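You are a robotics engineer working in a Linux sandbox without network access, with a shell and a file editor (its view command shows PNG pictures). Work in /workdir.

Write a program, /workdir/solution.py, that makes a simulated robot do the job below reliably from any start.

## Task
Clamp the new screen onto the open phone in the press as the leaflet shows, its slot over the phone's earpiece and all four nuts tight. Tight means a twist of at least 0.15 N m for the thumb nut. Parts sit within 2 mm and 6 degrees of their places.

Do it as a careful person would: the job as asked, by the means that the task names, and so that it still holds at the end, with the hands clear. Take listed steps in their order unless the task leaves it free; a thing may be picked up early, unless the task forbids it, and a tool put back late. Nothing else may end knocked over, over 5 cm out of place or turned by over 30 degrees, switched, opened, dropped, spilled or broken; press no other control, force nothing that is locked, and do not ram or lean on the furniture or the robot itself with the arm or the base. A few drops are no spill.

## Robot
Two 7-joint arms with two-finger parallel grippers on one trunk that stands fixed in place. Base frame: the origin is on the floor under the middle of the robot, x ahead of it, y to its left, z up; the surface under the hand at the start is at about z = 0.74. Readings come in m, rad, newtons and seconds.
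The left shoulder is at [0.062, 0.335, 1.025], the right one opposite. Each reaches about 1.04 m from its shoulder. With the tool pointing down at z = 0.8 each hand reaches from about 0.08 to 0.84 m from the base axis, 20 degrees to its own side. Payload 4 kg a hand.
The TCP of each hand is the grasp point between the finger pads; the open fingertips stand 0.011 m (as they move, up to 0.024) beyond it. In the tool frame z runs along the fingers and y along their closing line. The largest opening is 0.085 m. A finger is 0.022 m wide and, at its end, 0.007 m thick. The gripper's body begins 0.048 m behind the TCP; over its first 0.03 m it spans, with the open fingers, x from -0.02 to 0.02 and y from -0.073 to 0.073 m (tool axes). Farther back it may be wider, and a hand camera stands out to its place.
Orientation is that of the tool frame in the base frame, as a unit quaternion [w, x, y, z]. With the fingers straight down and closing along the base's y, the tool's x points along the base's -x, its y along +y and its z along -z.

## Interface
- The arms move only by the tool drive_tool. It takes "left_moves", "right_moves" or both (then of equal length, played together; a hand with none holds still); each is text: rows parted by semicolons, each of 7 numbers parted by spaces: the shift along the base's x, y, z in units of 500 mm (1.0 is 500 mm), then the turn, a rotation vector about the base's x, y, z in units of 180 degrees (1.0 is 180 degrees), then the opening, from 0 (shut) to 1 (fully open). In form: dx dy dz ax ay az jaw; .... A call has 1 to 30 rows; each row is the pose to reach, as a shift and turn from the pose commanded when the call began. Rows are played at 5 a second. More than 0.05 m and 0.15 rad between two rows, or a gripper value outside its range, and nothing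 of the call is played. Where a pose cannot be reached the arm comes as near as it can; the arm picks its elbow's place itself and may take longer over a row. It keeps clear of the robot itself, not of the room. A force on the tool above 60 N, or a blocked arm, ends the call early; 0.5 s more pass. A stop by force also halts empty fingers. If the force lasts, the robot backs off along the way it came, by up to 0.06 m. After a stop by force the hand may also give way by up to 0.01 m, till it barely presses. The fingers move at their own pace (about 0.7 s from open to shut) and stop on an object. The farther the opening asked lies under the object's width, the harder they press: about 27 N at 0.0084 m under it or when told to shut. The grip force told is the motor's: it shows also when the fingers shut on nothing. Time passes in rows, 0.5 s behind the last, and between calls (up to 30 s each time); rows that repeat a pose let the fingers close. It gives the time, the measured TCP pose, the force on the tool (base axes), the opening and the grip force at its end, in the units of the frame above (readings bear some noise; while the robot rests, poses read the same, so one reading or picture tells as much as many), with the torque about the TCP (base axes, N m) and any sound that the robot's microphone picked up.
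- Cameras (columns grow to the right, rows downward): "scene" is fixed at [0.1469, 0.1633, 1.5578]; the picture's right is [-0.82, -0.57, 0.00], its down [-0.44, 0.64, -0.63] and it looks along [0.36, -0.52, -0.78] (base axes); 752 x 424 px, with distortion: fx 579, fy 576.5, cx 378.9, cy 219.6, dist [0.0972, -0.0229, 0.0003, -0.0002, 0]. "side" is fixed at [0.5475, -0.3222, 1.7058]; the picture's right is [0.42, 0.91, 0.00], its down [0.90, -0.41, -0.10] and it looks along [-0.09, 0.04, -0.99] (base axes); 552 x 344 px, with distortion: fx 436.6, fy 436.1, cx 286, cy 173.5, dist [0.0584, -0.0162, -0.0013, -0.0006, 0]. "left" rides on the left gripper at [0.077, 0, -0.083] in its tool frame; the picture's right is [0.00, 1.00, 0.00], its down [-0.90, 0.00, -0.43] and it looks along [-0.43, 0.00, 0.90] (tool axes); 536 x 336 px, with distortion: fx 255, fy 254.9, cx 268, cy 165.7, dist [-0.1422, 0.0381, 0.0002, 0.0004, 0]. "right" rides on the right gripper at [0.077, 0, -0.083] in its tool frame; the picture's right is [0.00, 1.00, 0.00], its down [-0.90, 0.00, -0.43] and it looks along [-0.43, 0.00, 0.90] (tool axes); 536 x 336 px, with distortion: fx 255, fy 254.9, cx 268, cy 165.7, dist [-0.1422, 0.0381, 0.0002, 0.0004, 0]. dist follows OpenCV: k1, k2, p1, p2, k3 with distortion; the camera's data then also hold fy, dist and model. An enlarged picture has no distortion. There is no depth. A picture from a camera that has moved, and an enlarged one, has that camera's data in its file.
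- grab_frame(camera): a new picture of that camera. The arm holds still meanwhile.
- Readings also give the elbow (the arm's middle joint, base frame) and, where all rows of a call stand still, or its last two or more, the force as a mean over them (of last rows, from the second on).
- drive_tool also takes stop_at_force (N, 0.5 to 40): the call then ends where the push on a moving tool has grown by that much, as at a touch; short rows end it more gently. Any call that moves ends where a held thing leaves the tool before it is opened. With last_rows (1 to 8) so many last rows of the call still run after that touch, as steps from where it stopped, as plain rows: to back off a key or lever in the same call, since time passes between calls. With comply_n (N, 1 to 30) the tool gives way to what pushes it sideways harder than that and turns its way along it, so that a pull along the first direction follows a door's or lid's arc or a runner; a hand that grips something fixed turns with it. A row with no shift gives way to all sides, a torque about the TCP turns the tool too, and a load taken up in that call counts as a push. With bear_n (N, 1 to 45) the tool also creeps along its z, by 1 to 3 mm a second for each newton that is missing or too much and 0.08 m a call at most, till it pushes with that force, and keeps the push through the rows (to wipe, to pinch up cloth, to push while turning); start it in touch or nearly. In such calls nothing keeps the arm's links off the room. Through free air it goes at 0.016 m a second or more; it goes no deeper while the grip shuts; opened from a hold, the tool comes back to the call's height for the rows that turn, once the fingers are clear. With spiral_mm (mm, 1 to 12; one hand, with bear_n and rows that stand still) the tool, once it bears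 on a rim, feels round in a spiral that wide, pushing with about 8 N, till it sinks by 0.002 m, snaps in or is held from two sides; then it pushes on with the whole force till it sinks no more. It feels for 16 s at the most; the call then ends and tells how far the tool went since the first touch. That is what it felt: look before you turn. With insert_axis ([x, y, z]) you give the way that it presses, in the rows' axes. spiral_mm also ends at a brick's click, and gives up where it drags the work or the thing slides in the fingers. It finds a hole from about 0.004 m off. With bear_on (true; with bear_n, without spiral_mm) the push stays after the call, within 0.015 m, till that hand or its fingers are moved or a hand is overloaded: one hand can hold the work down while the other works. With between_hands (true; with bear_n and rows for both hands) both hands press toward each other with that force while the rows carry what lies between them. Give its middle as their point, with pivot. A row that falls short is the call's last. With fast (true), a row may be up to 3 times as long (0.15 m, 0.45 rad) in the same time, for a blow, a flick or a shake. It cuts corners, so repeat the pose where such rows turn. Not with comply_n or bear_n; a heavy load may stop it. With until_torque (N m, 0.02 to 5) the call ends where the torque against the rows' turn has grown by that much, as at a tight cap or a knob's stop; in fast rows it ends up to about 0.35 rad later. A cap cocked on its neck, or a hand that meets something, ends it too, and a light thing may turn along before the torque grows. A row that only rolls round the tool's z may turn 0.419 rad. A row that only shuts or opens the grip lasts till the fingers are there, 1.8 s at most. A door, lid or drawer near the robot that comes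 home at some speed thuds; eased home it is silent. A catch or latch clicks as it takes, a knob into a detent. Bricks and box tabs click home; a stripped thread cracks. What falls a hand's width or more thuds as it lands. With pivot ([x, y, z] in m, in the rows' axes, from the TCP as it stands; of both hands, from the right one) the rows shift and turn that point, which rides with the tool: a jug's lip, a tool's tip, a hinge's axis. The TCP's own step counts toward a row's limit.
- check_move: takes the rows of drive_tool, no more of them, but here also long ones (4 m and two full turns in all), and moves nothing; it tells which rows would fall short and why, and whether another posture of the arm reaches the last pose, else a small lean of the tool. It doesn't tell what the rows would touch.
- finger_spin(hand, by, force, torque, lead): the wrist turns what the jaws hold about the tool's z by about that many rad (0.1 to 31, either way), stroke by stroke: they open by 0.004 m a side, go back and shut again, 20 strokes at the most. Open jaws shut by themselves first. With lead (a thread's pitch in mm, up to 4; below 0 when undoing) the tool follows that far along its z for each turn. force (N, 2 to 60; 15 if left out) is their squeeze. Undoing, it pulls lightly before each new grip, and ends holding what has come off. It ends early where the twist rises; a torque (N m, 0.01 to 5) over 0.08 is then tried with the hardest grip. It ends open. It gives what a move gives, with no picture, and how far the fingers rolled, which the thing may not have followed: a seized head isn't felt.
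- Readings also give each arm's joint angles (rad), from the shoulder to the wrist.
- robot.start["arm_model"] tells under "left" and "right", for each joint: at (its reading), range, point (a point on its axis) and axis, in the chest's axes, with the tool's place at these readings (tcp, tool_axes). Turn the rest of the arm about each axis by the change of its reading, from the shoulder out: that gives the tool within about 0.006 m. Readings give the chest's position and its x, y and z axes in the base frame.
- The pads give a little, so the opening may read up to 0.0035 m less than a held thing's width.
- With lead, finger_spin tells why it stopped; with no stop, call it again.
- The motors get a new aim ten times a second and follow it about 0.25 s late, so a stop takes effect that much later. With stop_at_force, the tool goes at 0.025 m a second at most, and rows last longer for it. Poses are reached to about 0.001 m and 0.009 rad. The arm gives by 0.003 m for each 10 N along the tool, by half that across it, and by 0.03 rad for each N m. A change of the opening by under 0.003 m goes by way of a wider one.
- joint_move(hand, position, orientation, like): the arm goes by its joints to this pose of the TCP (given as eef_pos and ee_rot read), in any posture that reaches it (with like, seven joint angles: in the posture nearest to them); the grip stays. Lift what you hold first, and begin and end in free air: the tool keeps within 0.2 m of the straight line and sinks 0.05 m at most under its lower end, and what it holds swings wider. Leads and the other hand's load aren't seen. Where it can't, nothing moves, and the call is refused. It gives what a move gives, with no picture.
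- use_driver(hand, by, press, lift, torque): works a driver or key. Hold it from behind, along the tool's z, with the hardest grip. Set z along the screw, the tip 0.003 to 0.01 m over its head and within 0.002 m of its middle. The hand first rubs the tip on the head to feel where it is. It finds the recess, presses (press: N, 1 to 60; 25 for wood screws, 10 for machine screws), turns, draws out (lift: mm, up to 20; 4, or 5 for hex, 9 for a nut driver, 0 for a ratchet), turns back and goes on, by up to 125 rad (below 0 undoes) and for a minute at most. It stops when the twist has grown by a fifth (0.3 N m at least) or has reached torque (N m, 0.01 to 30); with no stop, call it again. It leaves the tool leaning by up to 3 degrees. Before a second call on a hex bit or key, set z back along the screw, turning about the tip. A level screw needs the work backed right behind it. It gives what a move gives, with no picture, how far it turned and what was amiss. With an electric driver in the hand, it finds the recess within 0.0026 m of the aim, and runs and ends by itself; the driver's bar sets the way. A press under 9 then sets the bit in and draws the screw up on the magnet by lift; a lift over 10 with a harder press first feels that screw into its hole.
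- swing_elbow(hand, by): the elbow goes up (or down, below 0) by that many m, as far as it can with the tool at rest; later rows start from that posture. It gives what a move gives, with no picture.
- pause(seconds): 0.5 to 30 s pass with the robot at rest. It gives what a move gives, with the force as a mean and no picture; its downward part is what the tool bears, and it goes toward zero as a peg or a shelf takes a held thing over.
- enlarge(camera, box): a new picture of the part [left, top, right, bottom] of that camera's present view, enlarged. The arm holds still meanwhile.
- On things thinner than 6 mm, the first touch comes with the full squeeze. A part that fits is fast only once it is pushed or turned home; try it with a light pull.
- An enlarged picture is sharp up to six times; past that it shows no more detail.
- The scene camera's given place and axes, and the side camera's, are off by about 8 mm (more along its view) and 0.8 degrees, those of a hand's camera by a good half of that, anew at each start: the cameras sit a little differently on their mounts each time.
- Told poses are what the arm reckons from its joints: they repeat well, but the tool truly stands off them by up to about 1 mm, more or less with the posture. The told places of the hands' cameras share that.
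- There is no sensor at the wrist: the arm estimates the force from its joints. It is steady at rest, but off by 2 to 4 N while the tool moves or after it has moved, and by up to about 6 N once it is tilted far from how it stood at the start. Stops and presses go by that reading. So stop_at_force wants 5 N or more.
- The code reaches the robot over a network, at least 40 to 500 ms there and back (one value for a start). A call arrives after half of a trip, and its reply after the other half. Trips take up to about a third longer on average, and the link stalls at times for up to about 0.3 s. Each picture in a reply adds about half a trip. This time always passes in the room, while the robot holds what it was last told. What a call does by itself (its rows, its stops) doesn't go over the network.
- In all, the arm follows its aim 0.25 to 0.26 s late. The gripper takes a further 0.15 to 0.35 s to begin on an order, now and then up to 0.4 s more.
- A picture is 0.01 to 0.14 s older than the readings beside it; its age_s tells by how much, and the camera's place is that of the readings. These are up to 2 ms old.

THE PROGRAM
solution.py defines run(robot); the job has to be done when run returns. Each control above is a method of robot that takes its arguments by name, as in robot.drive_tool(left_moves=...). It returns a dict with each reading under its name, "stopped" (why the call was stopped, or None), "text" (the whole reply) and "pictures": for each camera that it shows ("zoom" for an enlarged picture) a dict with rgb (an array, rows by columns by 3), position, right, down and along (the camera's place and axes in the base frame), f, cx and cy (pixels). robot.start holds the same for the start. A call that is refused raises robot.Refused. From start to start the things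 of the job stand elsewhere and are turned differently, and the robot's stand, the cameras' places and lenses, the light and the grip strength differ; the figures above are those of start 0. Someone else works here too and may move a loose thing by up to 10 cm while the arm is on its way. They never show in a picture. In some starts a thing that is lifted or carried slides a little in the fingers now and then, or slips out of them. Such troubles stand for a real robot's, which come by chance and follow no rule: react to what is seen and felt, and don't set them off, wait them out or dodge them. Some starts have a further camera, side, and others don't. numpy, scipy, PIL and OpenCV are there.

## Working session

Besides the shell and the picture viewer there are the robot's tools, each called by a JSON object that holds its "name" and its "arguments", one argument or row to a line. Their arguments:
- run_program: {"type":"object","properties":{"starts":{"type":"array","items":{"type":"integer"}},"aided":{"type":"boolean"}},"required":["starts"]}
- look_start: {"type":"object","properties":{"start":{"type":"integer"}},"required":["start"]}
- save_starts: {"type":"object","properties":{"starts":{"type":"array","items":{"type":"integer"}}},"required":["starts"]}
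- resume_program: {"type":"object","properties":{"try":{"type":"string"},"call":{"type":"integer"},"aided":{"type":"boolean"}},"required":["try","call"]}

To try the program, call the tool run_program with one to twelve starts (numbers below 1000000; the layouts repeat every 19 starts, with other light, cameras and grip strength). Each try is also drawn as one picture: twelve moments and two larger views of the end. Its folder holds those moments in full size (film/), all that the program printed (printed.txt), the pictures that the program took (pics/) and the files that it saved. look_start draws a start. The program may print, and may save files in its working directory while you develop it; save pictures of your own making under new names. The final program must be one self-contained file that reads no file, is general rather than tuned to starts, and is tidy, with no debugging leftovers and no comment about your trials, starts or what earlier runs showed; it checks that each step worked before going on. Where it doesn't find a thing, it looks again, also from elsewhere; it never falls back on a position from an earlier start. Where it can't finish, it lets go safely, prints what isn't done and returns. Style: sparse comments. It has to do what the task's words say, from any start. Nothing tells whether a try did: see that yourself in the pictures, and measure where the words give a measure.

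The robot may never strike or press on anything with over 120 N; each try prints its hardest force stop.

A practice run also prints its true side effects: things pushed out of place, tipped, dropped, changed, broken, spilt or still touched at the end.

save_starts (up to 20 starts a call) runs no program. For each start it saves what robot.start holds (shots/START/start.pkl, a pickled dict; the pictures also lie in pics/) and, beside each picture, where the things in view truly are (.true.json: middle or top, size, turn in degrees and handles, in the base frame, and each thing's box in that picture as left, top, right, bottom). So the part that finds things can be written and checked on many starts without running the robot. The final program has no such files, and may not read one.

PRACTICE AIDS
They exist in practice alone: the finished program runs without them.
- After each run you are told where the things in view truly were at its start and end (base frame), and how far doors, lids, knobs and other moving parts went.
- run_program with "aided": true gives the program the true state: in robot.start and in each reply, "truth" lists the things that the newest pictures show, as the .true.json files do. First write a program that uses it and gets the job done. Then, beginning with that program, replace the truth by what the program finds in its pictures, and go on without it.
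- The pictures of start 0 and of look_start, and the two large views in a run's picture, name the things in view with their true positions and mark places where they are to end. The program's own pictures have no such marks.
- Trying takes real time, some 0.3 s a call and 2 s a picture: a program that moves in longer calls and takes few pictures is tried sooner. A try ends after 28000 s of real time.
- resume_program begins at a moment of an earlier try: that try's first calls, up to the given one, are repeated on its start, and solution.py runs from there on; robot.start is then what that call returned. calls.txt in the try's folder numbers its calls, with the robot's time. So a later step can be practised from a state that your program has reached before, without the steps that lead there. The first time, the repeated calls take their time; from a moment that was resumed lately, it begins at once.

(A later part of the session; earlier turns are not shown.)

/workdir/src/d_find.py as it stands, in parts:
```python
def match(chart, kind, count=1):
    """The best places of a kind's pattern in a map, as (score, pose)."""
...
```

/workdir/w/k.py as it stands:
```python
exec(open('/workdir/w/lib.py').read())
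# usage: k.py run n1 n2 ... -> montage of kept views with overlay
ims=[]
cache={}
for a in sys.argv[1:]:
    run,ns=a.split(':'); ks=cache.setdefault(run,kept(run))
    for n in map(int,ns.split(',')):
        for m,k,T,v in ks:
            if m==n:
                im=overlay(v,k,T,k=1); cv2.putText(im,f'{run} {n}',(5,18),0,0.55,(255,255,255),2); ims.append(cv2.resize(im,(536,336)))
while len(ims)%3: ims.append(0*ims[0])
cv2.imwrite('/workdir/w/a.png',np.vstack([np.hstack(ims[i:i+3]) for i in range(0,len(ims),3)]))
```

{"name": "run_program", "arguments": {
  "starts": [11,45,43,44,54,65,40,51,55,56,41,52]
}}

```text
start 11: the program ran to its end; ended at 1686 s after 552 calls; force stops 0; side effects: none; picture: runs/022_start11/film.png
truly, at the start (base frame, m): press pad middle [0.435, -0.417, 0.755], turned -88.0 degrees; open phone middle [0.462, -0.13, 0.746], turned 119.0 degrees; new screen middle [0.587, -0.417, 0.754], turned -92.0 degrees; pressure bar middle [0.597, -0.028, 0.748], turned -154.0 degrees; pressure bar middle [0.602, -0.174, 0.748], turned 175.0 degrees; thumb nut middle [0.656, -0.105, 0.749], turned 129.0 degrees; thumb nut middle [0.434, -0.269, 0.749], turned -89.0 degrees; thumb nut middle [0.379, -0.264, 0.749], turned 39.0 degrees; thumb nut middle [0.459, -0.317, 0.749], turned 100.0 degrees; yellow patch lead middle [0.488, 0.075, 0.742]; yellow usb plug middle [0.607, 0.053, 0.744], turned -90.0 degrees; yellow barrel plug middle [0.608, 0.097, 0.745], turned -90.0 degrees; long parts mat middle [0.511, -0.417, 0.747], turned -90.0 degrees; white patch lead middle [0.489, 0.183, 0.742]
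truly, at the end (base frame, m): press pad middle [0.57, -0.255, 0.756], turned -90.0 degrees; open phone middle [0.57, -0.255, 0.762], turned -90.0 degrees; new screen middle [0.57, -0.255, 0.766], turned -90.0 degrees; pressure bar middle [0.604, -0.255, 0.773], turned -90.0 degrees; pressure bar middle [0.536, -0.255, 0.773], turned -90.0 degrees; thumb nut middle [0.536, -0.213, 0.786], turned 89.0 degrees; thumb nut middle [0.536, -0.297, 0.786], turned -128.0 degrees; thumb nut middle [0.604, -0.297, 0.786], turned 13.0 degrees; thumb nut middle [0.604, -0.213, 0.786], turned 67.0 degrees; long parts mat middle [0.511, -0.417, 0.747], turned -90.0 degrees; leaflet middle [0.789, -0.235, 0.875], turned -90.0 degrees; yellow usb plug middle [0.607, 0.053, 0.744], turned -90.0 degrees; yellow patch lead middle [0.488, 0.075, 0.742]; yellow barrel plug middle [0.608, 0.097, 0.745], turned -90.0 degrees; blue patch lead middle [0.488, 0.291, 0.743]
The screen is clamped.

start 45: the program ran to its end; ended at 1991 s after 888 calls; force stops 0; side effects: none; picture: runs/022_start45/film.png
truly, at the start (base frame, m): press pad middle [0.493, -0.413, 0.755], turned -89.0 degrees; open phone middle [0.512, -0.139, 0.746], turned -85.0 degrees; new screen middle [0.645, -0.415, 0.754], turned -93.0 degrees; pressure bar middle [0.622, -0.1, 0.748], turned -78.0 degrees; pressure bar middle [0.69, -0.086, 0.748], turned -91.0 degrees; thumb nut middle [0.466, -0.254, 0.749], turned 82.0 degrees; thumb nut middle [0.515, -0.243, 0.749], turned 7.0 degrees; thumb nut middle [0.486, -0.328, 0.749], turned -121.0 degrees; thumb nut middle [0.515, 0.005, 0.748], turned 60.0 degrees; long parts mat middle [0.569, -0.414, 0.747], turned -91.0 degrees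; yellow patch lead middle [0.538, 0.075, 0.742]; white patch lead middle [0.539, 0.183, 0.742]; leaflet middle [0.839, -0.235, 0.875], turned -90.0 degrees
truly, at the end (base frame, m): press pad middle [0.62, -0.255, 0.756], turned -90.0 degrees; open phone middle [0.62, -0.254, 0.762], turned -90.0 degrees; new screen middle [0.621, -0.254, 0.766], turned -90.0 degrees; pressure bar middle [0.586, -0.254, 0.774], turned -90.0 degrees; pressure bar middle [0.654, -0.254, 0.773], turned -90.0 degrees; thumb nut middle [0.587, -0.212, 0.786], turned -81.0 degrees; thumb nut middle [0.586, -0.297, 0.786], turned -11.0 degrees; thumb nut middle [0.654, -0.213, 0.786], turned -91.0 degrees; thumb nut middle [0.654, -0.297, 0.786], turned 56.0 degrees; long parts mat middle [0.569, -0.414, 0.747], turned -91.0 degrees; leaflet middle [0.839, -0.235, 0.875], turned -90.0 degrees; yellow usb plug middle [0.657, 0.053, 0.744], turned -90.0 degrees; yellow patch lead middle [0.538, 0.075, 0.742]; yellow barrel plug middle [0.658, 0.097, 0.745], turned -90.0 degrees; blue patch lead middle [0.538, 0.291, 0.743]
Stopped: the nut could not be put in its place.
Not done: nuts onto the studs, nuts tightened.

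start 43: the program ran to its end; ended at 1772 s after 572 calls; force stops 0; side effects: none; picture: runs/022_start43/film.png
truly, at the start (base frame, m): press pad middle [0.541, -0.419, 0.755], turned -84.0 degrees; open phone middle [0.567, -0.105, 0.746], turned 177.0 degrees; new screen middle [0.693, -0.408, 0.754], turned -88.0 degrees; pressure bar middle [0.657, -0.137, 0.748], turned -116.0 degrees; pressure bar middle [0.748, -0.118, 0.748], turned -104.0 degrees; thumb nut middle [0.49, -0.308, 0.749], turned 168.0 degrees; thumb nut middle [0.494, -0.176, 0.749], turned 166.0 degrees; thumb nut middle [0.608, 0.022, 0.747], turned -73.0 degrees; thumb nut middle [0.735, 0.009, 0.748], turned -143.0 degrees; yellow patch lead middle [0.588, 0.075, 0.742]; long parts mat middle [0.617, -0.413, 0.747], turned -86.0 degrees; white patch lead middle [0.589, 0.183, 0.742]
truly, at the end (base frame, m): press pad middle [0.67, -0.255, 0.756], turned -90.0 degrees; open phone middle [0.67, -0.255, 0.762], turned -90.0 degrees; new screen middle [0.67, -0.255, 0.766], turned -90.0 degrees; pressure bar middle [0.705, -0.255, 0.773], turned -90.0 degrees; pressure bar middle [0.636, -0.255, 0.773], turned -90.0 degrees; thumb nut middle [0.704, -0.213, 0.786], turned 127.0 degrees; thumb nut middle [0.636, -0.297, 0.786], turned 126.0 degrees; thumb nut middle [0.704, -0.297, 0.786], turned -110.0 degrees; thumb nut middle [0.636, -0.213, 0.786], turned 144.0 degrees; long parts mat middle [0.617, -0.413, 0.747], turned -86.0 degrees; leaflet middle [0.889, -0.235, 0.875], turned -90.0 degrees; yellow usb plug middle [0.707, 0.053, 0.744], turned -90.0 degrees; yellow patch lead middle [0.588, 0.075, 0.742]; yellow barrel plug middle [0.708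, 0.097, 0.745], turned -90.0 degrees
The screen is clamped.

start 44: the program ran to its end; ended at 1735 s after 534 calls; force stops 0; side effects: none; picture: runs/022_start44/film.png
truly, at the start (base frame, m): press pad middle [0.534, -0.368, 0.755], turned -88.0 degrees; open phone middle [0.544, -0.085, 0.746], turned 11.0 degrees; new screen middle [0.686, -0.368, 0.754], turned -92.0 degrees; pressure bar middle [0.655, -0.132, 0.748], turned 114.0 degrees; pressure bar middle [0.739, -0.134, 0.748], turned 103.0 degrees; thumb nut middle [0.577, -0.249, 0.749], turned -163.0 degrees; thumb nut middle [0.524, -0.223, 0.749], turned 107.0 degrees; thumb nut middle [0.477, -0.184, 0.748], turned -163.0 degrees; thumb nut middle [0.724, -0.007, 0.749], turned 132.0 degrees; long parts mat middle [0.61, -0.368, 0.747], turned -90.0 degrees; yellow patch lead middle [0.588, 0.075, 0.742]; white patch lead middle [0.589, 0.183, 0.742]; yellow usb plug middle [0.707, 0.053, 0.744], turned -90.0 degrees; yellow barrel plug middle [0.708, 0.097, 0.745], turned -90.0 degrees; blue patch lead middle [0.588, 0.291, 0.743]; white usb plug middle [0.707, 0.161, 0.744], turned -90.0 degrees
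truly, at the end (base frame, m): press pad middle [0.67, -0.255, 0.756], turned -90.0 degrees; open phone middle [0.67, -0.255, 0.762], turned -90.0 degrees; new screen middle [0.671, -0.254, 0.766], turned -90.0 degrees; pressure bar middle [0.704, -0.254, 0.773], turned -90.0 degrees; pressure bar middle [0.636, -0.255, 0.773], turned -90.0 degrees; thumb nut middle [0.704, -0.213, 0.786], turned 172.0 degrees; thumb nut middle [0.636, -0.297, 0.786], turned 68.0 degrees; thumb nut middle [0.704, -0.297, 0.786], turned 165.0 degrees; thumb nut middle [0.636, -0.213, 0.786], turned 66.0 degrees; long parts mat middle [0.61, -0.368, 0.747], turned -90.0 degrees; leaflet middle [0.889, -0.235, 0.875], turned -90.0 degrees; yellow usb plug middle [0.707, 0.053, 0.744], turned -90.0 degrees; yellow patch lead middle [0.588, 0.075, 0.742]; yellow barrel plug middle [0.708, 0.097, 0.745], turned -90.0 degrees
The screen is clamped.

start 54: the program ran to its end; ended at 1833 s after 764 calls; force stops 0; side effects: none; picture: runs/022_start54/film.png
truly, at the start (base frame, m): press pad middle [0.496, -0.487, 0.755], turned -95.0 degrees; open phone middle [0.495, -0.151, 0.746], turned -124.0 degrees; new screen middle [0.647, -0.507, 0.754], turned -99.0 degrees; pressure bar middle [0.626, -0.191, 0.748], turned -94.0 degrees; pressure bar middle [0.699, -0.191, 0.748], turned -106.0 degrees; thumb nut middle [0.62, -0.099, 0.749], turned -102.0 degrees; thumb nut middle [0.693, -0.094, 0.748], turned -38.0 degrees; thumb nut middle [0.495, -0.337, 0.749], turned 144.0 degrees; thumb nut middle [0.47, -0.289, 0.749], turned 170.0 degrees; yellow patch lead middle [0.538, -0.025, 0.742]; white patch lead middle [0.539, 0.083, 0.742]; long parts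 mat middle [0.572, -0.497, 0.747], turned -97.0 degrees; blue patch lead middle [0.538, 0.191, 0.743]; yellow barrel plug middle [0.658, -0.003, 0.745], turned -90.0 degrees; yellow usb plug middle [0.657, -0.047, 0.744], turned -90.0 degrees; white usb plug middle [0.657, 0.061, 0.744], turned -90.0 degrees
truly, at the end (base frame, m): press pad middle [0.62, -0.355, 0.756], turned -90.0 degrees; open phone middle [0.62, -0.354, 0.762], turned -90.0 degrees; new screen middle [0.621, -0.354, 0.766], turned -90.0 degrees; pressure bar middle [0.586, -0.355, 0.773], turned 90.0 degrees; pressure bar middle [0.654, -0.355, 0.773], turned 90.0 degrees; thumb nut middle [0.654, -0.313, 0.786], turned 27.0 degrees; thumb nut middle [0.693, -0.094, 0.748], turned -38.0 degrees; thumb nut middle [0.654, -0.397, 0.786], turned -112.0 degrees; thumb nut middle [0.586, -0.313, 0.786], turned -68.0 degrees; long parts mat middle [0.572, -0.497, 0.747], turned -97.0 degrees; leaflet middle [0.839, -0.335, 0.875], turned -90.0 degrees; yellow usb plug middle [0.657, -0.047, 0.744], turned -90.0 degrees; yellow patch lead middle [0.538, -0.025, 0.742]; yellow barrel plug middle [0.658, -0.003, 0.745], turned -90.0 degrees
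Stopped: the nut could not be put in its place.
Not done: nuts onto the studs, nuts tightened.

start 65: the program ran to its end; ended at 1625 s after 500 calls; force stops 0; side effects: none; picture: runs/022_start65/film.png
truly, at the start (base frame, m): press pad middle [0.742, 0.078, 0.755], turned -43.0 degrees; open phone middle [0.65, 0.365, 0.746], turned 140.0 degrees; new screen middle [0.85, 0.185, 0.754], turned -47.0 degrees; pressure bar middle [0.55, 0.428, 0.748], turned 79.0 degrees; pressure bar middle [0.565, 0.187, 0.748], turned -59.0 degrees; thumb nut middle [0.458, 0.362, 0.749], turned 34.0 degrees; thumb nut middle [0.544, 0.308, 0.749], turned 125.0 degrees; thumb nut middle [0.739, 0.202, 0.749], turned -165.0 degrees; thumb nut middle [0.498, 0.268, 0.749], turned 145.0 degrees; yellow patch lead middle [0.433, 0.469, 0.742]; yellow usb plug middle [0.534, 0.538, 0.744], turned -45.0 degrees; yellow barrel plug middle [0.503, 0.569, 0.745], turned -45.0 degrees; white patch lead middle [0.357, 0.546, 0.742]; white usb plug middle [0.457, 0.614, 0.744], turned -45.0 degrees; white usb-c plug middle [0.426, 0.645, 0.743], turned -45.0 degrees; blue network plug middle [0.382, 0.692, 0.745], turned -45.0 degrees
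truly, at the end (base frame, m): press pad middle [0.725, 0.293, 0.756], turned -45.0 degrees; open phone middle [0.725, 0.293, 0.762], turned -45.0 degrees; new screen middle [0.726, 0.294, 0.766], turned -45.0 degrees; pressure bar middle [0.749, 0.318, 0.773], turned -45.0 degrees; pressure bar middle [0.701, 0.269, 0.773], turned -45.0 degrees; thumb nut middle [0.779, 0.288, 0.786], turned -59.0 degrees; thumb nut middle [0.671, 0.299, 0.786], turned 58.0 degrees; thumb nut middle [0.73, 0.24, 0.786], turned -170.0 degrees; thumb nut middle [0.719, 0.347, 0.786], turned 113.0 degrees; long parts mat middle [0.796, 0.132, 0.747], turned -45.0 degrees; leaflet middle [0.865, 0.462, 0.875], turned -45.0 degrees; yellow usb plug middle [0.534, 0.538, 0.744], turned -45.0 degrees; yellow patch lead middle [0.433, 0.469, 0.742]; yellow barrel plug middle [0.503, 0.569, 0.745], turned -45.0 degrees
The screen is clamped.

start 40: the program ran to its end; ended at 1576 s after 476 calls; force stops 0; side effects: none; picture: runs/022_start40/film.png
truly, at the start (base frame, m): press pad middle [0.341, -0.507, 0.755], turned -89.0 degrees; open phone middle [0.388, -0.193, 0.746], turned 89.0 degrees; new screen middle [0.493, -0.51, 0.754], turned -93.0 degrees; pressure bar middle [0.488, -0.174, 0.748], turned -78.0 degrees; pressure bar middle [0.547, -0.167, 0.748], turned -85.0 degrees; thumb nut middle [0.281, -0.291, 0.749], turned -113.0 degrees; thumb nut middle [0.315, -0.115, 0.749], turned 46.0 degrees; thumb nut middle [0.339, -0.276, 0.749], turned 36.0 degrees; thumb nut middle [0.324, -0.366, 0.749], turned 36.0 degrees; yellow patch lead middle [0.388, -0.025, 0.742]; white patch lead middle [0.389, 0.083, 0.742]; yellow barrel plug middle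 [0.508, -0.003, 0.745], turned -90.0 degrees; yellow usb plug middle [0.507, -0.047, 0.744], turned -90.0 degrees; white usb plug middle [0.507, 0.061, 0.744], turned -90.0 degrees; white usb-c plug middle [0.508, 0.105, 0.743], turned -90.0 degrees; blue patch lead middle [0.388, 0.191, 0.743]
truly, at the end (base frame, m): press pad middle [0.47, -0.355, 0.756], turned -90.0 degrees; open phone middle [0.47, -0.355, 0.762], turned -90.0 degrees; new screen middle [0.47, -0.355, 0.766], turned -90.0 degrees; pressure bar middle [0.436, -0.355, 0.773], turned 90.0 degrees; pressure bar middle [0.504, -0.355, 0.773], turned 90.0 degrees; thumb nut middle [0.436, -0.397, 0.786], turned -165.0 degrees; thumb nut middle [0.436, -0.313, 0.786], turned 1.0 degrees; thumb nut middle [0.504, -0.397, 0.786], turned 0.0 degrees; thumb nut middle [0.504, -0.313, 0.786], turned -7.0 degrees; long parts mat middle [0.417, -0.509, 0.747], turned -91.0 degrees; leaflet middle [0.689, -0.335, 0.875], turned -90.0 degrees; yellow usb plug middle [0.507, -0.047, 0.744], turned -90.0 degrees; blue patch lead middle [0.388, 0.191, 0.743]; yellow patch lead middle [0.388, -0.025, 0.742]; yellow barrel plug middle [0.508, -0.003, 0.745], turned -90.0 degrees; blue network plug middle [0.509, 0.213, 0.745], turned -90.0 degrees
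The screen is clamped.

start 51: the program ran to its end; ended at 2066 s after 649 calls; force stops 0; side effects: none; picture: runs/022_start51/film.png
truly, at the start (base frame, m): press pad middle [0.391, -0.508, 0.755], turned -87.0 degrees; open phone middle [0.379, -0.162, 0.746], turned 117.0 degrees; new screen middle [0.543, -0.504, 0.754], turned -91.0 degrees; pressure bar middle [0.568, -0.174, 0.748], turned 37.0 degrees; pressure bar middle [0.486, -0.233, 0.748], turned 93.0 degrees; thumb nut middle [0.35, -0.314, 0.749], turned 24.0 degrees; thumb nut middle [0.611, -0.419, 0.749], turned -101.0 degrees; thumb nut middle [0.362, -0.368, 0.749], turned -95.0 degrees; thumb nut middle [0.489, -0.083, 0.747], turned -115.0 degrees; yellow patch lead middle [0.438, -0.025, 0.742]; long parts mat middle [0.467, -0.506, 0.747], turned -89.0 degrees; white patch lead middle [0.439, 0.083, 0.742]; yellow barrel plug middle [0.558, -0.003, 0.745], turned -90.0 degrees; yellow usb plug middle [0.557, -0.047, 0.744], turned -90.0 degrees; white usb plug middle [0.557, 0.061, 0.744], turned -90.0 degrees; blue patch lead middle [0.438, 0.191, 0.743]
truly, at the end (base frame, m): press pad middle [0.52, -0.355, 0.756], turned -90.0 degrees; open phone middle [0.52, -0.354, 0.762], turned -90.0 degrees; new screen middle [0.52, -0.355, 0.766], turned -90.0 degrees; pressure bar middle [0.554, -0.354, 0.773], turned -90.0 degrees; pressure bar middle [0.486, -0.355, 0.773], turned -90.0 degrees; thumb nut middle [0.554, -0.397, 0.786], turned -11.0 degrees; thumb nut middle [0.486, -0.397, 0.786], turned -71.0 degrees; thumb nut middle [0.486, -0.313, 0.786], turned 170.0 degrees; thumb nut middle [0.554, -0.313, 0.786], turned -153.0 degrees; long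 parts mat middle [0.467, -0.506, 0.747], turned -89.0 degrees; leaflet middle [0.739, -0.335, 0.875], turned -90.0 degrees; yellow usb plug middle [0.557, -0.047, 0.744], turned -90.0 degrees; yellow patch lead middle [0.438, -0.025, 0.742]; blue patch lead middle [0.438, 0.191, 0.743]; yellow barrel plug middle [0.558, -0.003, 0.745], turned -90.0 degrees
The screen is clamped.

start 55: the program ran to its end; ended at 1604 s after 512 calls; force stops 0; side effects: none; picture: runs/022_start55/film.png
truly, at the start (base frame, m): press pad middle [0.546, -0.375, 0.755], turned -86.0 degrees; open phone middle [0.594, -0.134, 0.746], turned -85.0 degrees; new screen middle [0.698, -0.369, 0.754], turned -90.0 degrees; pressure bar middle [0.606, -0.005, 0.748], turned 12.0 degrees; pressure bar middle [0.726, -0.149, 0.748], turned -34.0 degrees; thumb nut middle [0.568, -0.209, 0.749], turned -100.0 degrees; thumb nut middle [0.559, -0.063, 0.749], turned 94.0 degrees; thumb nut middle [0.521, -0.227, 0.749], turned -117.0 degrees; thumb nut middle [0.645, -0.062, 0.749], turned -106.0 degrees; long parts mat middle [0.622, -0.372, 0.747], turned -88.0 degrees; yellow patch lead middle [0.588, 0.075, 0.742]; white patch lead middle [0.589, 0.183, 0.742]
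truly, at the end (base frame, m): press pad middle [0.67, -0.255, 0.756], turned -90.0 degrees; open phone middle [0.67, -0.255, 0.762], turned -90.0 degrees; new screen middle [0.671, -0.254, 0.766], turned -90.0 degrees; pressure bar middle [0.705, -0.255, 0.773], turned 90.0 degrees; pressure bar middle [0.636, -0.254, 0.773], turned 90.0 degrees; thumb nut middle [0.636, -0.297, 0.786], turned -151.0 degrees; thumb nut middle [0.636, -0.213, 0.786], turned 71.0 degrees; thumb nut middle [0.704, -0.213, 0.786], turned -146.0 degrees; thumb nut middle [0.704, -0.297, 0.786], turned -151.0 degrees; long parts mat middle [0.622, -0.372, 0.747], turned -88.0 degrees; leaflet middle [0.889, -0.235, 0.875], turned -90.0 degrees; yellow usb plug middle [0.707, 0.053, 0.744], turned -90.0 degrees; yellow patch lead middle [0.588, 0.075, 0.742]; yellow barrel plug middle [0.708, 0.097, 0.745], turned -90.0 degrees
The screen is clamped.

start 56: the program ran to its end; ended at 1535 s after 483 calls; force stops 0; side effects: none; picture: runs/022_start56/film.png
truly, at the start (base frame, m): press pad middle [0.459, -0.375, 0.755], turned -90.0 degrees; open phone middle [0.436, -0.151, 0.746], turned -95.0 degrees; new screen middle [0.611, -0.38, 0.754], turned -94.0 degrees; pressure bar middle [0.628, -0.14, 0.748], turned -90.0 degrees; pressure bar middle [0.5, 0.001, 0.748], turned 13.0 degrees; thumb nut middle [0.558, -0.167, 0.749], turned -69.0 degrees; thumb nut middle [0.417, -0.282, 0.749], turned -36.0 degrees; thumb nut middle [0.446, -0.228, 0.749], turned -62.0 degrees; thumb nut middle [0.45, -0.07, 0.749], turned 172.0 degrees; yellow usb plug middle [0.607, 0.053, 0.744], turned -90.0 degrees; yellow patch lead middle [0.488, 0.075, 0.742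]; long parts mat middle [0.535, -0.378, 0.747], turned -92.0 degrees; yellow barrel plug middle [0.608, 0.097, 0.745], turned -90.0 degrees; white usb plug middle [0.607, 0.161, 0.744], turned -90.0 degrees; leaflet middle [0.794, -0.264, 0.875], turned -90.0 degrees; white patch lead middle [0.489, 0.183, 0.742]
truly, at the end (base frame, m): press pad middle [0.57, -0.255, 0.756], turned -90.0 degrees; open phone middle [0.57, -0.255, 0.762], turned -90.0 degrees; new screen middle [0.57, -0.255, 0.766], turned -90.0 degrees; pressure bar middle [0.536, -0.255, 0.773], turned -90.0 degrees; pressure bar middle [0.604, -0.255, 0.773], turned 90.0 degrees; thumb nut middle [0.536, -0.213, 0.786], turned -179.0 degrees; thumb nut middle [0.604, -0.213, 0.786], turned -75.0 degrees; thumb nut middle [0.536, -0.297, 0.786], turned -97.0 degrees; thumb nut middle [0.604, -0.297, 0.786], turned 147.0 degrees; long parts mat middle [0.535, -0.378, 0.747], turned -92.0 degrees; leaflet middle [0.794, -0.264, 0.875], turned -90.0 degrees; yellow usb plug middle [0.607, 0.053, 0.744], turned -90.0 degrees; yellow patch lead middle [0.488, 0.075, 0.742]; blue patch lead middle [0.488, 0.291, 0.743]; yellow barrel plug middle [0.608, 0.097, 0.745], turned -90.0 degrees; white patch lead middle [0.489, 0.183, 0.742]
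The screen is clamped.

start 41: the program ran to its end; ended at 1735 s after 504 calls; force stops 0; side effects: none; picture: runs/022_start41/film.png
truly, at the start (base frame, m): press pad middle [0.454, -0.503, 0.755], turned -91.0 degrees; open phone middle [0.506, -0.221, 0.746], turned -82.0 degrees; new screen middle [0.605, -0.512, 0.754], turned -95.0 degrees; pressure bar middle [0.464, -0.111, 0.748], turned 145.0 degrees; pressure bar middle [0.625, -0.144, 0.748], turned -97.0 degrees; thumb nut middle [0.441, -0.369, 0.749], turned 29.0 degrees; thumb nut middle [0.467, -0.309, 0.749], turned -109.0 degrees; thumb nut middle [0.431, -0.415, 0.749], turned -89.0 degrees; thumb nut middle [0.384, -0.137, 0.749], turned -110.0 degrees; long parts mat middle [0.53, -0.508, 0.747], turned -93.0 degrees; yellow patch lead middle [0.488, -0.025, 0.742]; yellow usb plug middle [0.607, -0.047, 0.744], turned -90.0 degrees; white patch lead middle [0.489, 0.083, 0.742]; yellow barrel plug middle [0.608, -0.003, 0.745], turned -90.0 degrees; white usb plug middle [0.607, 0.061, 0.744], turned -90.0 degrees; white usb-c plug middle [0.608, 0.105, 0.743], turned -90.0 degrees
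truly, at the end (base frame, m): press pad middle [0.57, -0.355, 0.756], turned -90.0 degrees; open phone middle [0.57, -0.355, 0.762], turned -90.0 degrees; new screen middle [0.57, -0.355, 0.766], turned -90.0 degrees; pressure bar middle [0.605, -0.355, 0.773], turned 90.0 degrees; pressure bar middle [0.536, -0.355, 0.773], turned 90.0 degrees; thumb nut middle [0.536, -0.313, 0.786], turned -7.0 degrees; thumb nut middle [0.604, -0.397, 0.786], turned -145.0 degrees; thumb nut middle [0.604, -0.313, 0.786], turned -128.0 degrees; thumb nut middle [0.536, -0.397, 0.786], turned -146.0 degrees; long parts mat middle [0.53, -0.508, 0.747], turned -93.0 degrees; leaflet middle [0.791, -0.293, 0.875], turned -89.0 degrees; yellow usb plug middle [0.607, -0.047, 0.744], turned -90.0 degrees; yellow patch lead middle [0.488, -0.025, 0.742]; yellow barrel plug middle [0.608, -0.003, 0.745], turned -90.0 degrees; blue patch lead middle [0.488, 0.191, 0.743]
The screen is clamped.

start 52: the program ran to its end; ended at 1552 s after 510 calls; force stops 0; side effects: none; picture: runs/022_start52/film.png
truly, at the start (base frame, m): press pad middle [0.354, -0.508, 0.755], turned -87.0 degrees; open phone middle [0.344, -0.231, 0.746], turned -88.0 degrees; new screen middle [0.506, -0.507, 0.754], turned -91.0 degrees; pressure bar middle [0.485, -0.222, 0.748], turned -93.0 degrees; pressure bar middle [0.566, -0.184, 0.748], turned -96.0 degrees; thumb nut middle [0.298, -0.143, 0.749], turned -114.0 degrees; thumb nut middle [0.372, -0.082, 0.747], turned 1.0 degrees; thumb nut middle [0.364, -0.356, 0.749], turned -64.0 degrees; thumb nut middle [0.422, -0.155, 0.749], turned -56.0 degrees; long parts mat middle [0.43, -0.507, 0.747], turned -89.0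 degrees; yellow patch lead middle [0.388, -0.025, 0.742]; white patch lead middle [0.389, 0.083, 0.742]; yellow usb plug middle [0.507, -0.047, 0.744], turned -90.0 degrees; yellow barrel plug middle [0.508, -0.003, 0.745], turned -90.0 degrees; white usb plug middle [0.507, 0.061, 0.744], turned -90.0 degrees; white usb-c plug middle [0.508, 0.105, 0.743], turned -90.0 degrees
truly, at the end (base frame, m): press pad middle [0.47, -0.355, 0.756], turned -90.0 degrees; open phone middle [0.47, -0.355, 0.762], turned -90.0 degrees; new screen middle [0.47, -0.355, 0.766], turned -90.0 degrees; pressure bar middle [0.505, -0.355, 0.773], turned 90.0 degrees; pressure bar middle [0.436, -0.355, 0.773], turned 90.0 degrees; thumb nut middle [0.504, -0.313, 0.786], turned -151.0 degrees; thumb nut middle [0.436, -0.397, 0.786], turned -35.0 degrees; thumb nut middle [0.504, -0.397, 0.786], turned -128.0 degrees; thumb nut middle [0.436, -0.313, 0.786], turned -108.0 degrees; long parts mat middle [0.43, -0.507, 0.747], turned -89.0 degrees; leaflet middle [0.695, -0.307, 0.875], turned -90.0 degrees; yellow usb plug middle [0.507, -0.047, 0.744], turned -90.0 degrees; blue patch lead middle [0.388, 0.191, 0.743]; yellow patch lead middle [0.388, -0.025, 0.742]; yellow barrel plug middle [0.508, -0.003, 0.745], turned -90.0 degrees; blue network plug middle [0.509, 0.213, 0.745], turned -90.0 degrees
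The screen is clamped.
```

```bash
cd /workdir && python3 w/sum.py 022 | sed -E 's/ d\([^)]*\)//g' | cut -c1-700
```

```text
start11 | pad@23 s0.95(-0.2 -0.1 -1.4|-0.0 0.6) | phone@47 LOW0.00 | phone@54 | screen@84 r(0.1 0.2) top13.2 | bar@122 | bar@151 gNone PUSH@155 | bar@163 g7.55 | nut@197 | nut@267 | nut@333 | nut@404 T- T- T1.65 T- T0.03 T0.03 T0.01 T2.02 T0.03 T0.03 T0.03 T0.38
start40 | pad@20 | phone@43 | screen@68 r(-0.2 0.1) top13.2 | bar@95 SLID@110(1.3 -1.6|0.0 0.4) | bar@125 | nut@153 | nut@219 | nut@288 | nut@354 T0.71 T2.09 T2.14 T1.92 T0.29 T0.38 T0.01 T0.01
start41 | pad@22 | phone@45 | screen@68 r(0.4 -0.1) top13.3 | bar@96 | bar@130 | nut@158 | nut@225 | nut@291 | nut@358 T1.67 T2.02 T1.18 T1.18 T0.27 T1.18 T0.19 T0.29 T0.27 T0.03 T0.03 T0.38
start43 | pad@31 | phone@58 | screen@84 r(0.0 0.2) top13.4 | bar@111 | bar@139 | nut@168 | nut@236 | nut@302 h0.68 LOST@315 s0.17(5.5 -0.2 19.1|-0.0 2.5) s0.07(-0.8 -0.0 0.1|-0.0 0.2) | nut@322 s0.25(4.7 0.5 7.4|0.6 1.7) s0.51(0.4 0.4 1.5|0.3 0.5) | nut@402 LOW0.54 h0.13 SLID@414(-2.7 5.6|0.2 -9.1) | nut@416 h0.51 h0.45 SLID@432(-1.6 1.7|-0.1 2.1) h0.53 SLID@434(2.4 -2.9|-0.1 -3.7) h0.68 SLID@439(1.3 -0.8|-0.1 -2.4) SLID@443(-1.0 1.2|-0.0 2.4) T- T0.03 T- T1.90 T0.73 T0.19 T1.53 T0.01 T0.31 T0.19 T0.0 T0.03
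start44 | pad@21 | phone@45 SLID@59(1.7 0.5|0.0 -0.1) | screen@69 r(-0.0 0.1) top13.2 | bar@97 LOW0.00 | bar@105 | bar@137 SLID@152(1.8 0.5|0.2 -0.1) | nut@165 | nut@235 | nut@306 | nut@372 h0.60 s0.29(2.6 -0.4 4.7|0.2 4.9) s0.33(2.1 -0.2 4.1|0.1 4.1) T- T1.79 T1.92 T1.55 T0.03 T0.0 T0.03 T0.03 T0.03 T0.01 T0.03 T0.03
start45 | pad@23 | phone@46 | screen@69 r(0.2 -0.3) top13.4 | bar@98 | bar@126 | nut@158 | nut@228 | nut@295 LOST@307 s0.07(4.7 -1.6 17.0|0.3 1.7) s0.03(-0.4 -1.6 -3.0|0.1 -1.3) | nut@314 h0.51 h0.47 SLID@328(-0.4 4.8|-0.2 -8.2) h0.51 SLID@330(1.7 -1.4|-0.2 -2.3) h0.51 SLID@335(-1.7 -3.9|0.1 10.1) h0.45 | nut@344 h0.53 h0.50 h0.54 SLID@363(1.1 4.0|0.2 -9.0) h0.55 SLID@369(-2.0 -3.2|-0.2 9.8) h0.45 | nut@378 h0.50 SLID@430(-1.6 1.9|2.9 -4.5) h0.57 SLID@432(-1.3 0.7|2.5 1.5) SLID@434(1.3 -1.1|1.2 -2.2) h0.66 SLID@441(2.8 -3.4|-3.8 11.6) SLID@445(-3.0 2.6|-1.6 2.6) | nut@503 h0.50 h0.35 SLID@518(6.3 -5.2|1.3 16.4) | nut@523 h0.54 h0.49 h0.56 SLID@579(4.3 -3.7|-0.0 -5.1) h0.33 SLID@583(5.1 -6.2|
start51 | pad@22 | phone@47 STOPPED@61 s0.00(0.0 0.0 0.0|0.0 0.0) s0.00(0.0 0.0 0.0|0.0 0.0) | phone@68 | screen@95 r(-0.2 0.1) top13.3 | bar@125 LOW0.00 | bar@133 SLID@151(0.4 -2.1|-0.1 -0.0) | bar@165 | nut@193 | nut@262 | nut@329 | nut@400 T1.92 T0.03 T- T0.19 T0.52 T0.03 T0.01 T0.20 T1.06 T0.03 T0.03 T0.38 T2.00 T- T0.03 T0.22 T2.26 T0.03 T0.03 T0.29 T2.05 T0.03 T0.01 T0.29 T0.54 T0.03 T0.03 T0.31
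start52 | pad@22 | phone@45 | screen@68 r(-0.2 0.4) top13.4 | bar@95 | bar@124 | nut@152 | nut@227 | nut@293 | nut@362 T1.92 T1.55 T2.02 T- T0.03 T0.01 T1.04 T0.66 T0.03 T0.54 T0.03 T0.03
start54 | pad@22 | phone@55 | screen@78 r(0.3 -0.2) top13.4 | bar@105 SLID@121(-2.6 -1.5|-0.1 -0.1) | bar@134 LOW0.00 | bar@142 SLID@161(-1.4 -2.2|0.0 -0.3) | nut@174 | nut@243 | nut@316 | nut@381 | nut@386 | nut@398 | nut@444 | nut@489 | nut@534 | nut@579 | nut@624 | nut@670 | nut@716 EXC
start55 | pad@22 s0.90(-0.3 -0.6 -1.4|0.0 0.4) | phone@60 | screen@83 r(0.0 -0.3) top13.0 | bar@112 | bar@141 | nut@171 | nut@237 | nut@302 | nut@367 T- T- T- T- T0.83 T0.0 T1.18 T0.82 T0.03 T0.01 T0.01 T0.03
start56 | pad@23 | phone@46 | screen@69 r(0.2 -0.0) top13.4 | bar@97 | bar@127 | nut@155 | nut@221 | nut@288 | nut@362 T1.55 T1.18 T2.07 T1.55 T0.03 T0.29 T0.01 T0.03
start65 | pad@21 | phone@44 g5.57 | screen@70 g4.03 r(-0.3 0.1) top13.3 | bar@100 | bar@128 | nut@157 LOW0.00 | nut@165 | nut@235 | nut@304 | nut@374 T1.18 T1.55 T2.26 T1.20 T0.01 T0.01 T0.03 T0.03
```

```bash
cd /workdir && sed -n '/^\[381\] install/,/^\[444\] install/p' runs/022_start54/log.txt | cut -c1-210 | head -24; grep -E "STOPPED" -B4 -A2 runs/022_start51/log.txt | cut -c1-220; grep -E "low look|hold|seated" runs/022_start45/log.txt | sed -n '/^\[31[4-9]\]/,$p' | head -5 | cut -c1-120; python3 w/k.py 022_start45:324,326,328 022_start43:412,414,428
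```

```text
[381] install nut 1154.7
[385]   notice nut 1 [-0.03]
[386] install nut 1163.9
[390]   notice nut 0 [0.82, 0.8, 0.76, 0.75, 0.75, 0.74]
[392]   notice nut 0 [0.94, 0.94, 0.94, 0.93, 0.29, 0.27]
[394]   notice nut 1 [0.88, 0.87, 0.85, 0.85, 0.84, 0.83] (71.9 264.1 -20.9 | -6.3 -0.1 1.0)
[397]   notice nut 1 [-0.0]
[398] install nut 1183.5
[402]   notice nut 0 [0.81, 0.81, 0.76, 0.72, 0.72, 0.65]
[404]   notice nut 0 [0.92, 0.92, 0.92, 0.9, 0.28, 0.28]
[406]   notice nut 1 [0.89, 0.89, 0.85, 0.84, 0.84, 0.84] (72.1 263.7 -20.7 | -6.5 0.2 0.9)
[408]   notice nut 1 [0.85, 0.81, 0.76, 0.52, 0.13, 0.13]
[410]   notice nut 1 [0.71, 0.7, 0.67, 0.65]
[412]   notice nut 1 [0.89, 0.87, 0.87, 0.76, 0.76, 0.74]
[414]   notice nut 1 [0.31, 0.29, 0.28, 0.26]
[416]   notice nut 1 [0.96, 0.96, 0.96, 0.96, 0.95, 0.69] (72.6 261.9 -12.2 | -0.0 -0.0 -0.1)
[418]   notice nut 1 [0.91, 0.91, 0.91, 0.9, 0.75, 0.74]
[420]   notice nut 1 [0.95, 0.94, 0.92, 0.92, 0.92, 0.92] (73.4 263.8 -18.0 | -11.2 0.8 3.8)
[422]   notice nut 1 [0.29, 0.29]
[424]   notice nut 1 [0.86, 0.86, 0.84, 0.84, 0.76, 0.75]
[426]   notice nut 1 [0.75, 0.73, 0.73, 0.71, 0.65, 0.62]
[428]   notice nut 1 [0.82, 0.8, 0.77, 0.72, 0.58, 0.53]
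[430]   notice nut 1 []
[432]   notice nut 1 []
[53]  low look 0.9818 (-141.4 193.0 -12.7 | 0.1 -0.1 -152.9)
[57]  closed 0.0581 25.3 (0.3 -0.0 20.8 | -179.8 0.2 -180.0)
[58]  hold 0.9727 (0.0 0.5 20.7 | -179.8 0.3 179.9) (0.3 0.5 0.1 | 0.2 -0.1 0.1)
[60]  hold 0.9818 (-0.8 0.3 20.5 | -179.8 0.2 179.9) (0.8 -0.2 0.2 | 0.0 0.1 0.0)
[61]  STOPPED stopped (right hand): the held thing left the tool; the commanded pose is now the measured one
[66]  seated 0.0 (0.0 0.0 0.0 | 0.0 0.0 0.0)
[68]  seated 0.0 (0.0 0.0 0.0 | 0.0 0.0 0.0)
[314]  seated 0.0278 (-0.4 -1.6 -3.0 | 0.1 -1.3 -0.9)
[322]  low look 0.7778 (-148.1 25.4 -15.6 | -0.0 -0.2 0.0)
[326]  hold 0.5135 (-0.3 0.3 27.8 | -180.0 0.0 180.0) (0.2 0.3 -0.1 | 0.0 -0.0 0.0)
[328]  hold 0.4722 (0.2 -0.0 23.1 | 179.8 8.2 179.7) (-0.4 -0.3 4.8 | -0.2 -8.2 0.3)
[330]  hold 0.5143 (-1.7 0.0 24.2 | 179.6 10.5 179.7) (1.7 0.1 -1.4 | -0.2 -2.3 -0.0)
```

View /workdir/w/a.png

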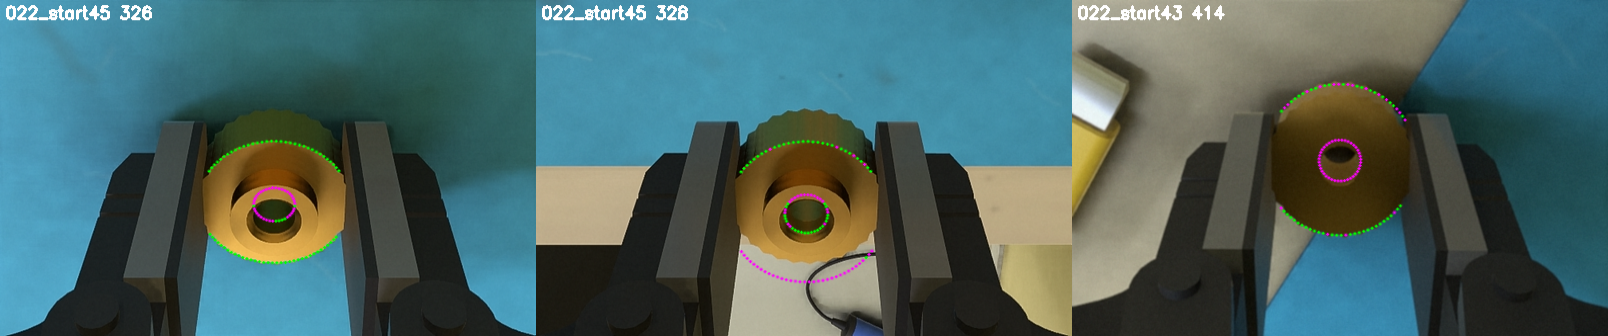

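```bash
cd /workdir && cat > w/pic.py <<'E'
import glob,os,json,cv2,numpy as np,re
def picfile(run,n):
    "picture taken by the n-th call of the program"
    calls=[l.split()[:2] for l in open(f'/workdir/runs/{run}/replies.txt') if re.match(r'\d+ \w+ \{',l)]
    k=[int(a) for a,b in calls if b in('grab_frame','enlarge')].index(n)
    return [f for f in sorted(glob.glob(f'/workdir/runs/{run}/pics/*.png'),key=lambda f:int(os.path.basename(f).split('_')[0])) if not os.path.basename(f).startswith('000')][k]
if __name__=='__main__':
    import sys
    ims=[]
    for a in sys.argv[1:]:
        run,ns=a.split(':')
        for n in ns.split(','):
            im=cv2.resize(cv2.imread(picfile(run,int(n))),(536,336)); cv2.putText(im,f'{run} {n}',(5,18),0,0.55,(255,255,255),2); ims.append(im)
    while len(ims)%3: ims.append(0*ims[0])
    cv2.imwrite('/workdir/w/a.png',np.vstack([np.hstack(ims[i:i+3]) for i in range(0,len(ims),3)]))
E
grep -E "seated" runs/022_start45/log.txt | tail -4 | cut -c1-90; grep -E "low look" runs/022_start43/log.txt | tail -3;  python3 w/pic.py 022_start54:385,397,416 022_start45:322,$(grep seated runs/022_start45/log.txt | tail -1 | sed -E 's/\[([0-9]+)\].*/\1/') 022_start43:$(grep "low look" runs/022_start43/log.txt | tail -2 | head -1| sed -E 's/\[([0-9]+)\].*/\1/')
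```

```text
[458]  seated 0.875 (0.4 0.3 0.9 | 0.0 -0.3 0.0)
[723]  seated 0.1528 (2.7 0.6 -0.8 | -0.6 -7.1 -0.8)
[726]  seated 0.2083 (-0.2 0.3 -13.4 | -1.5 -20.1 0.3)
[728]  seated 0.4306 (0.8 -0.1 -6.5 | -0.3 -0.1 -0.8)
[342]  low look 0.8333 (-62.4 279.2 -14.1 | -0.1 -0.2 6.4)
[409]  low look 0.5417 (64.3 263.3 -13.4 | -4.9 0.9 -0.2)
[426]  low look 0.9306 (63.9 264.8 -14.6 | 0.1 -0.1 -0.0)
```

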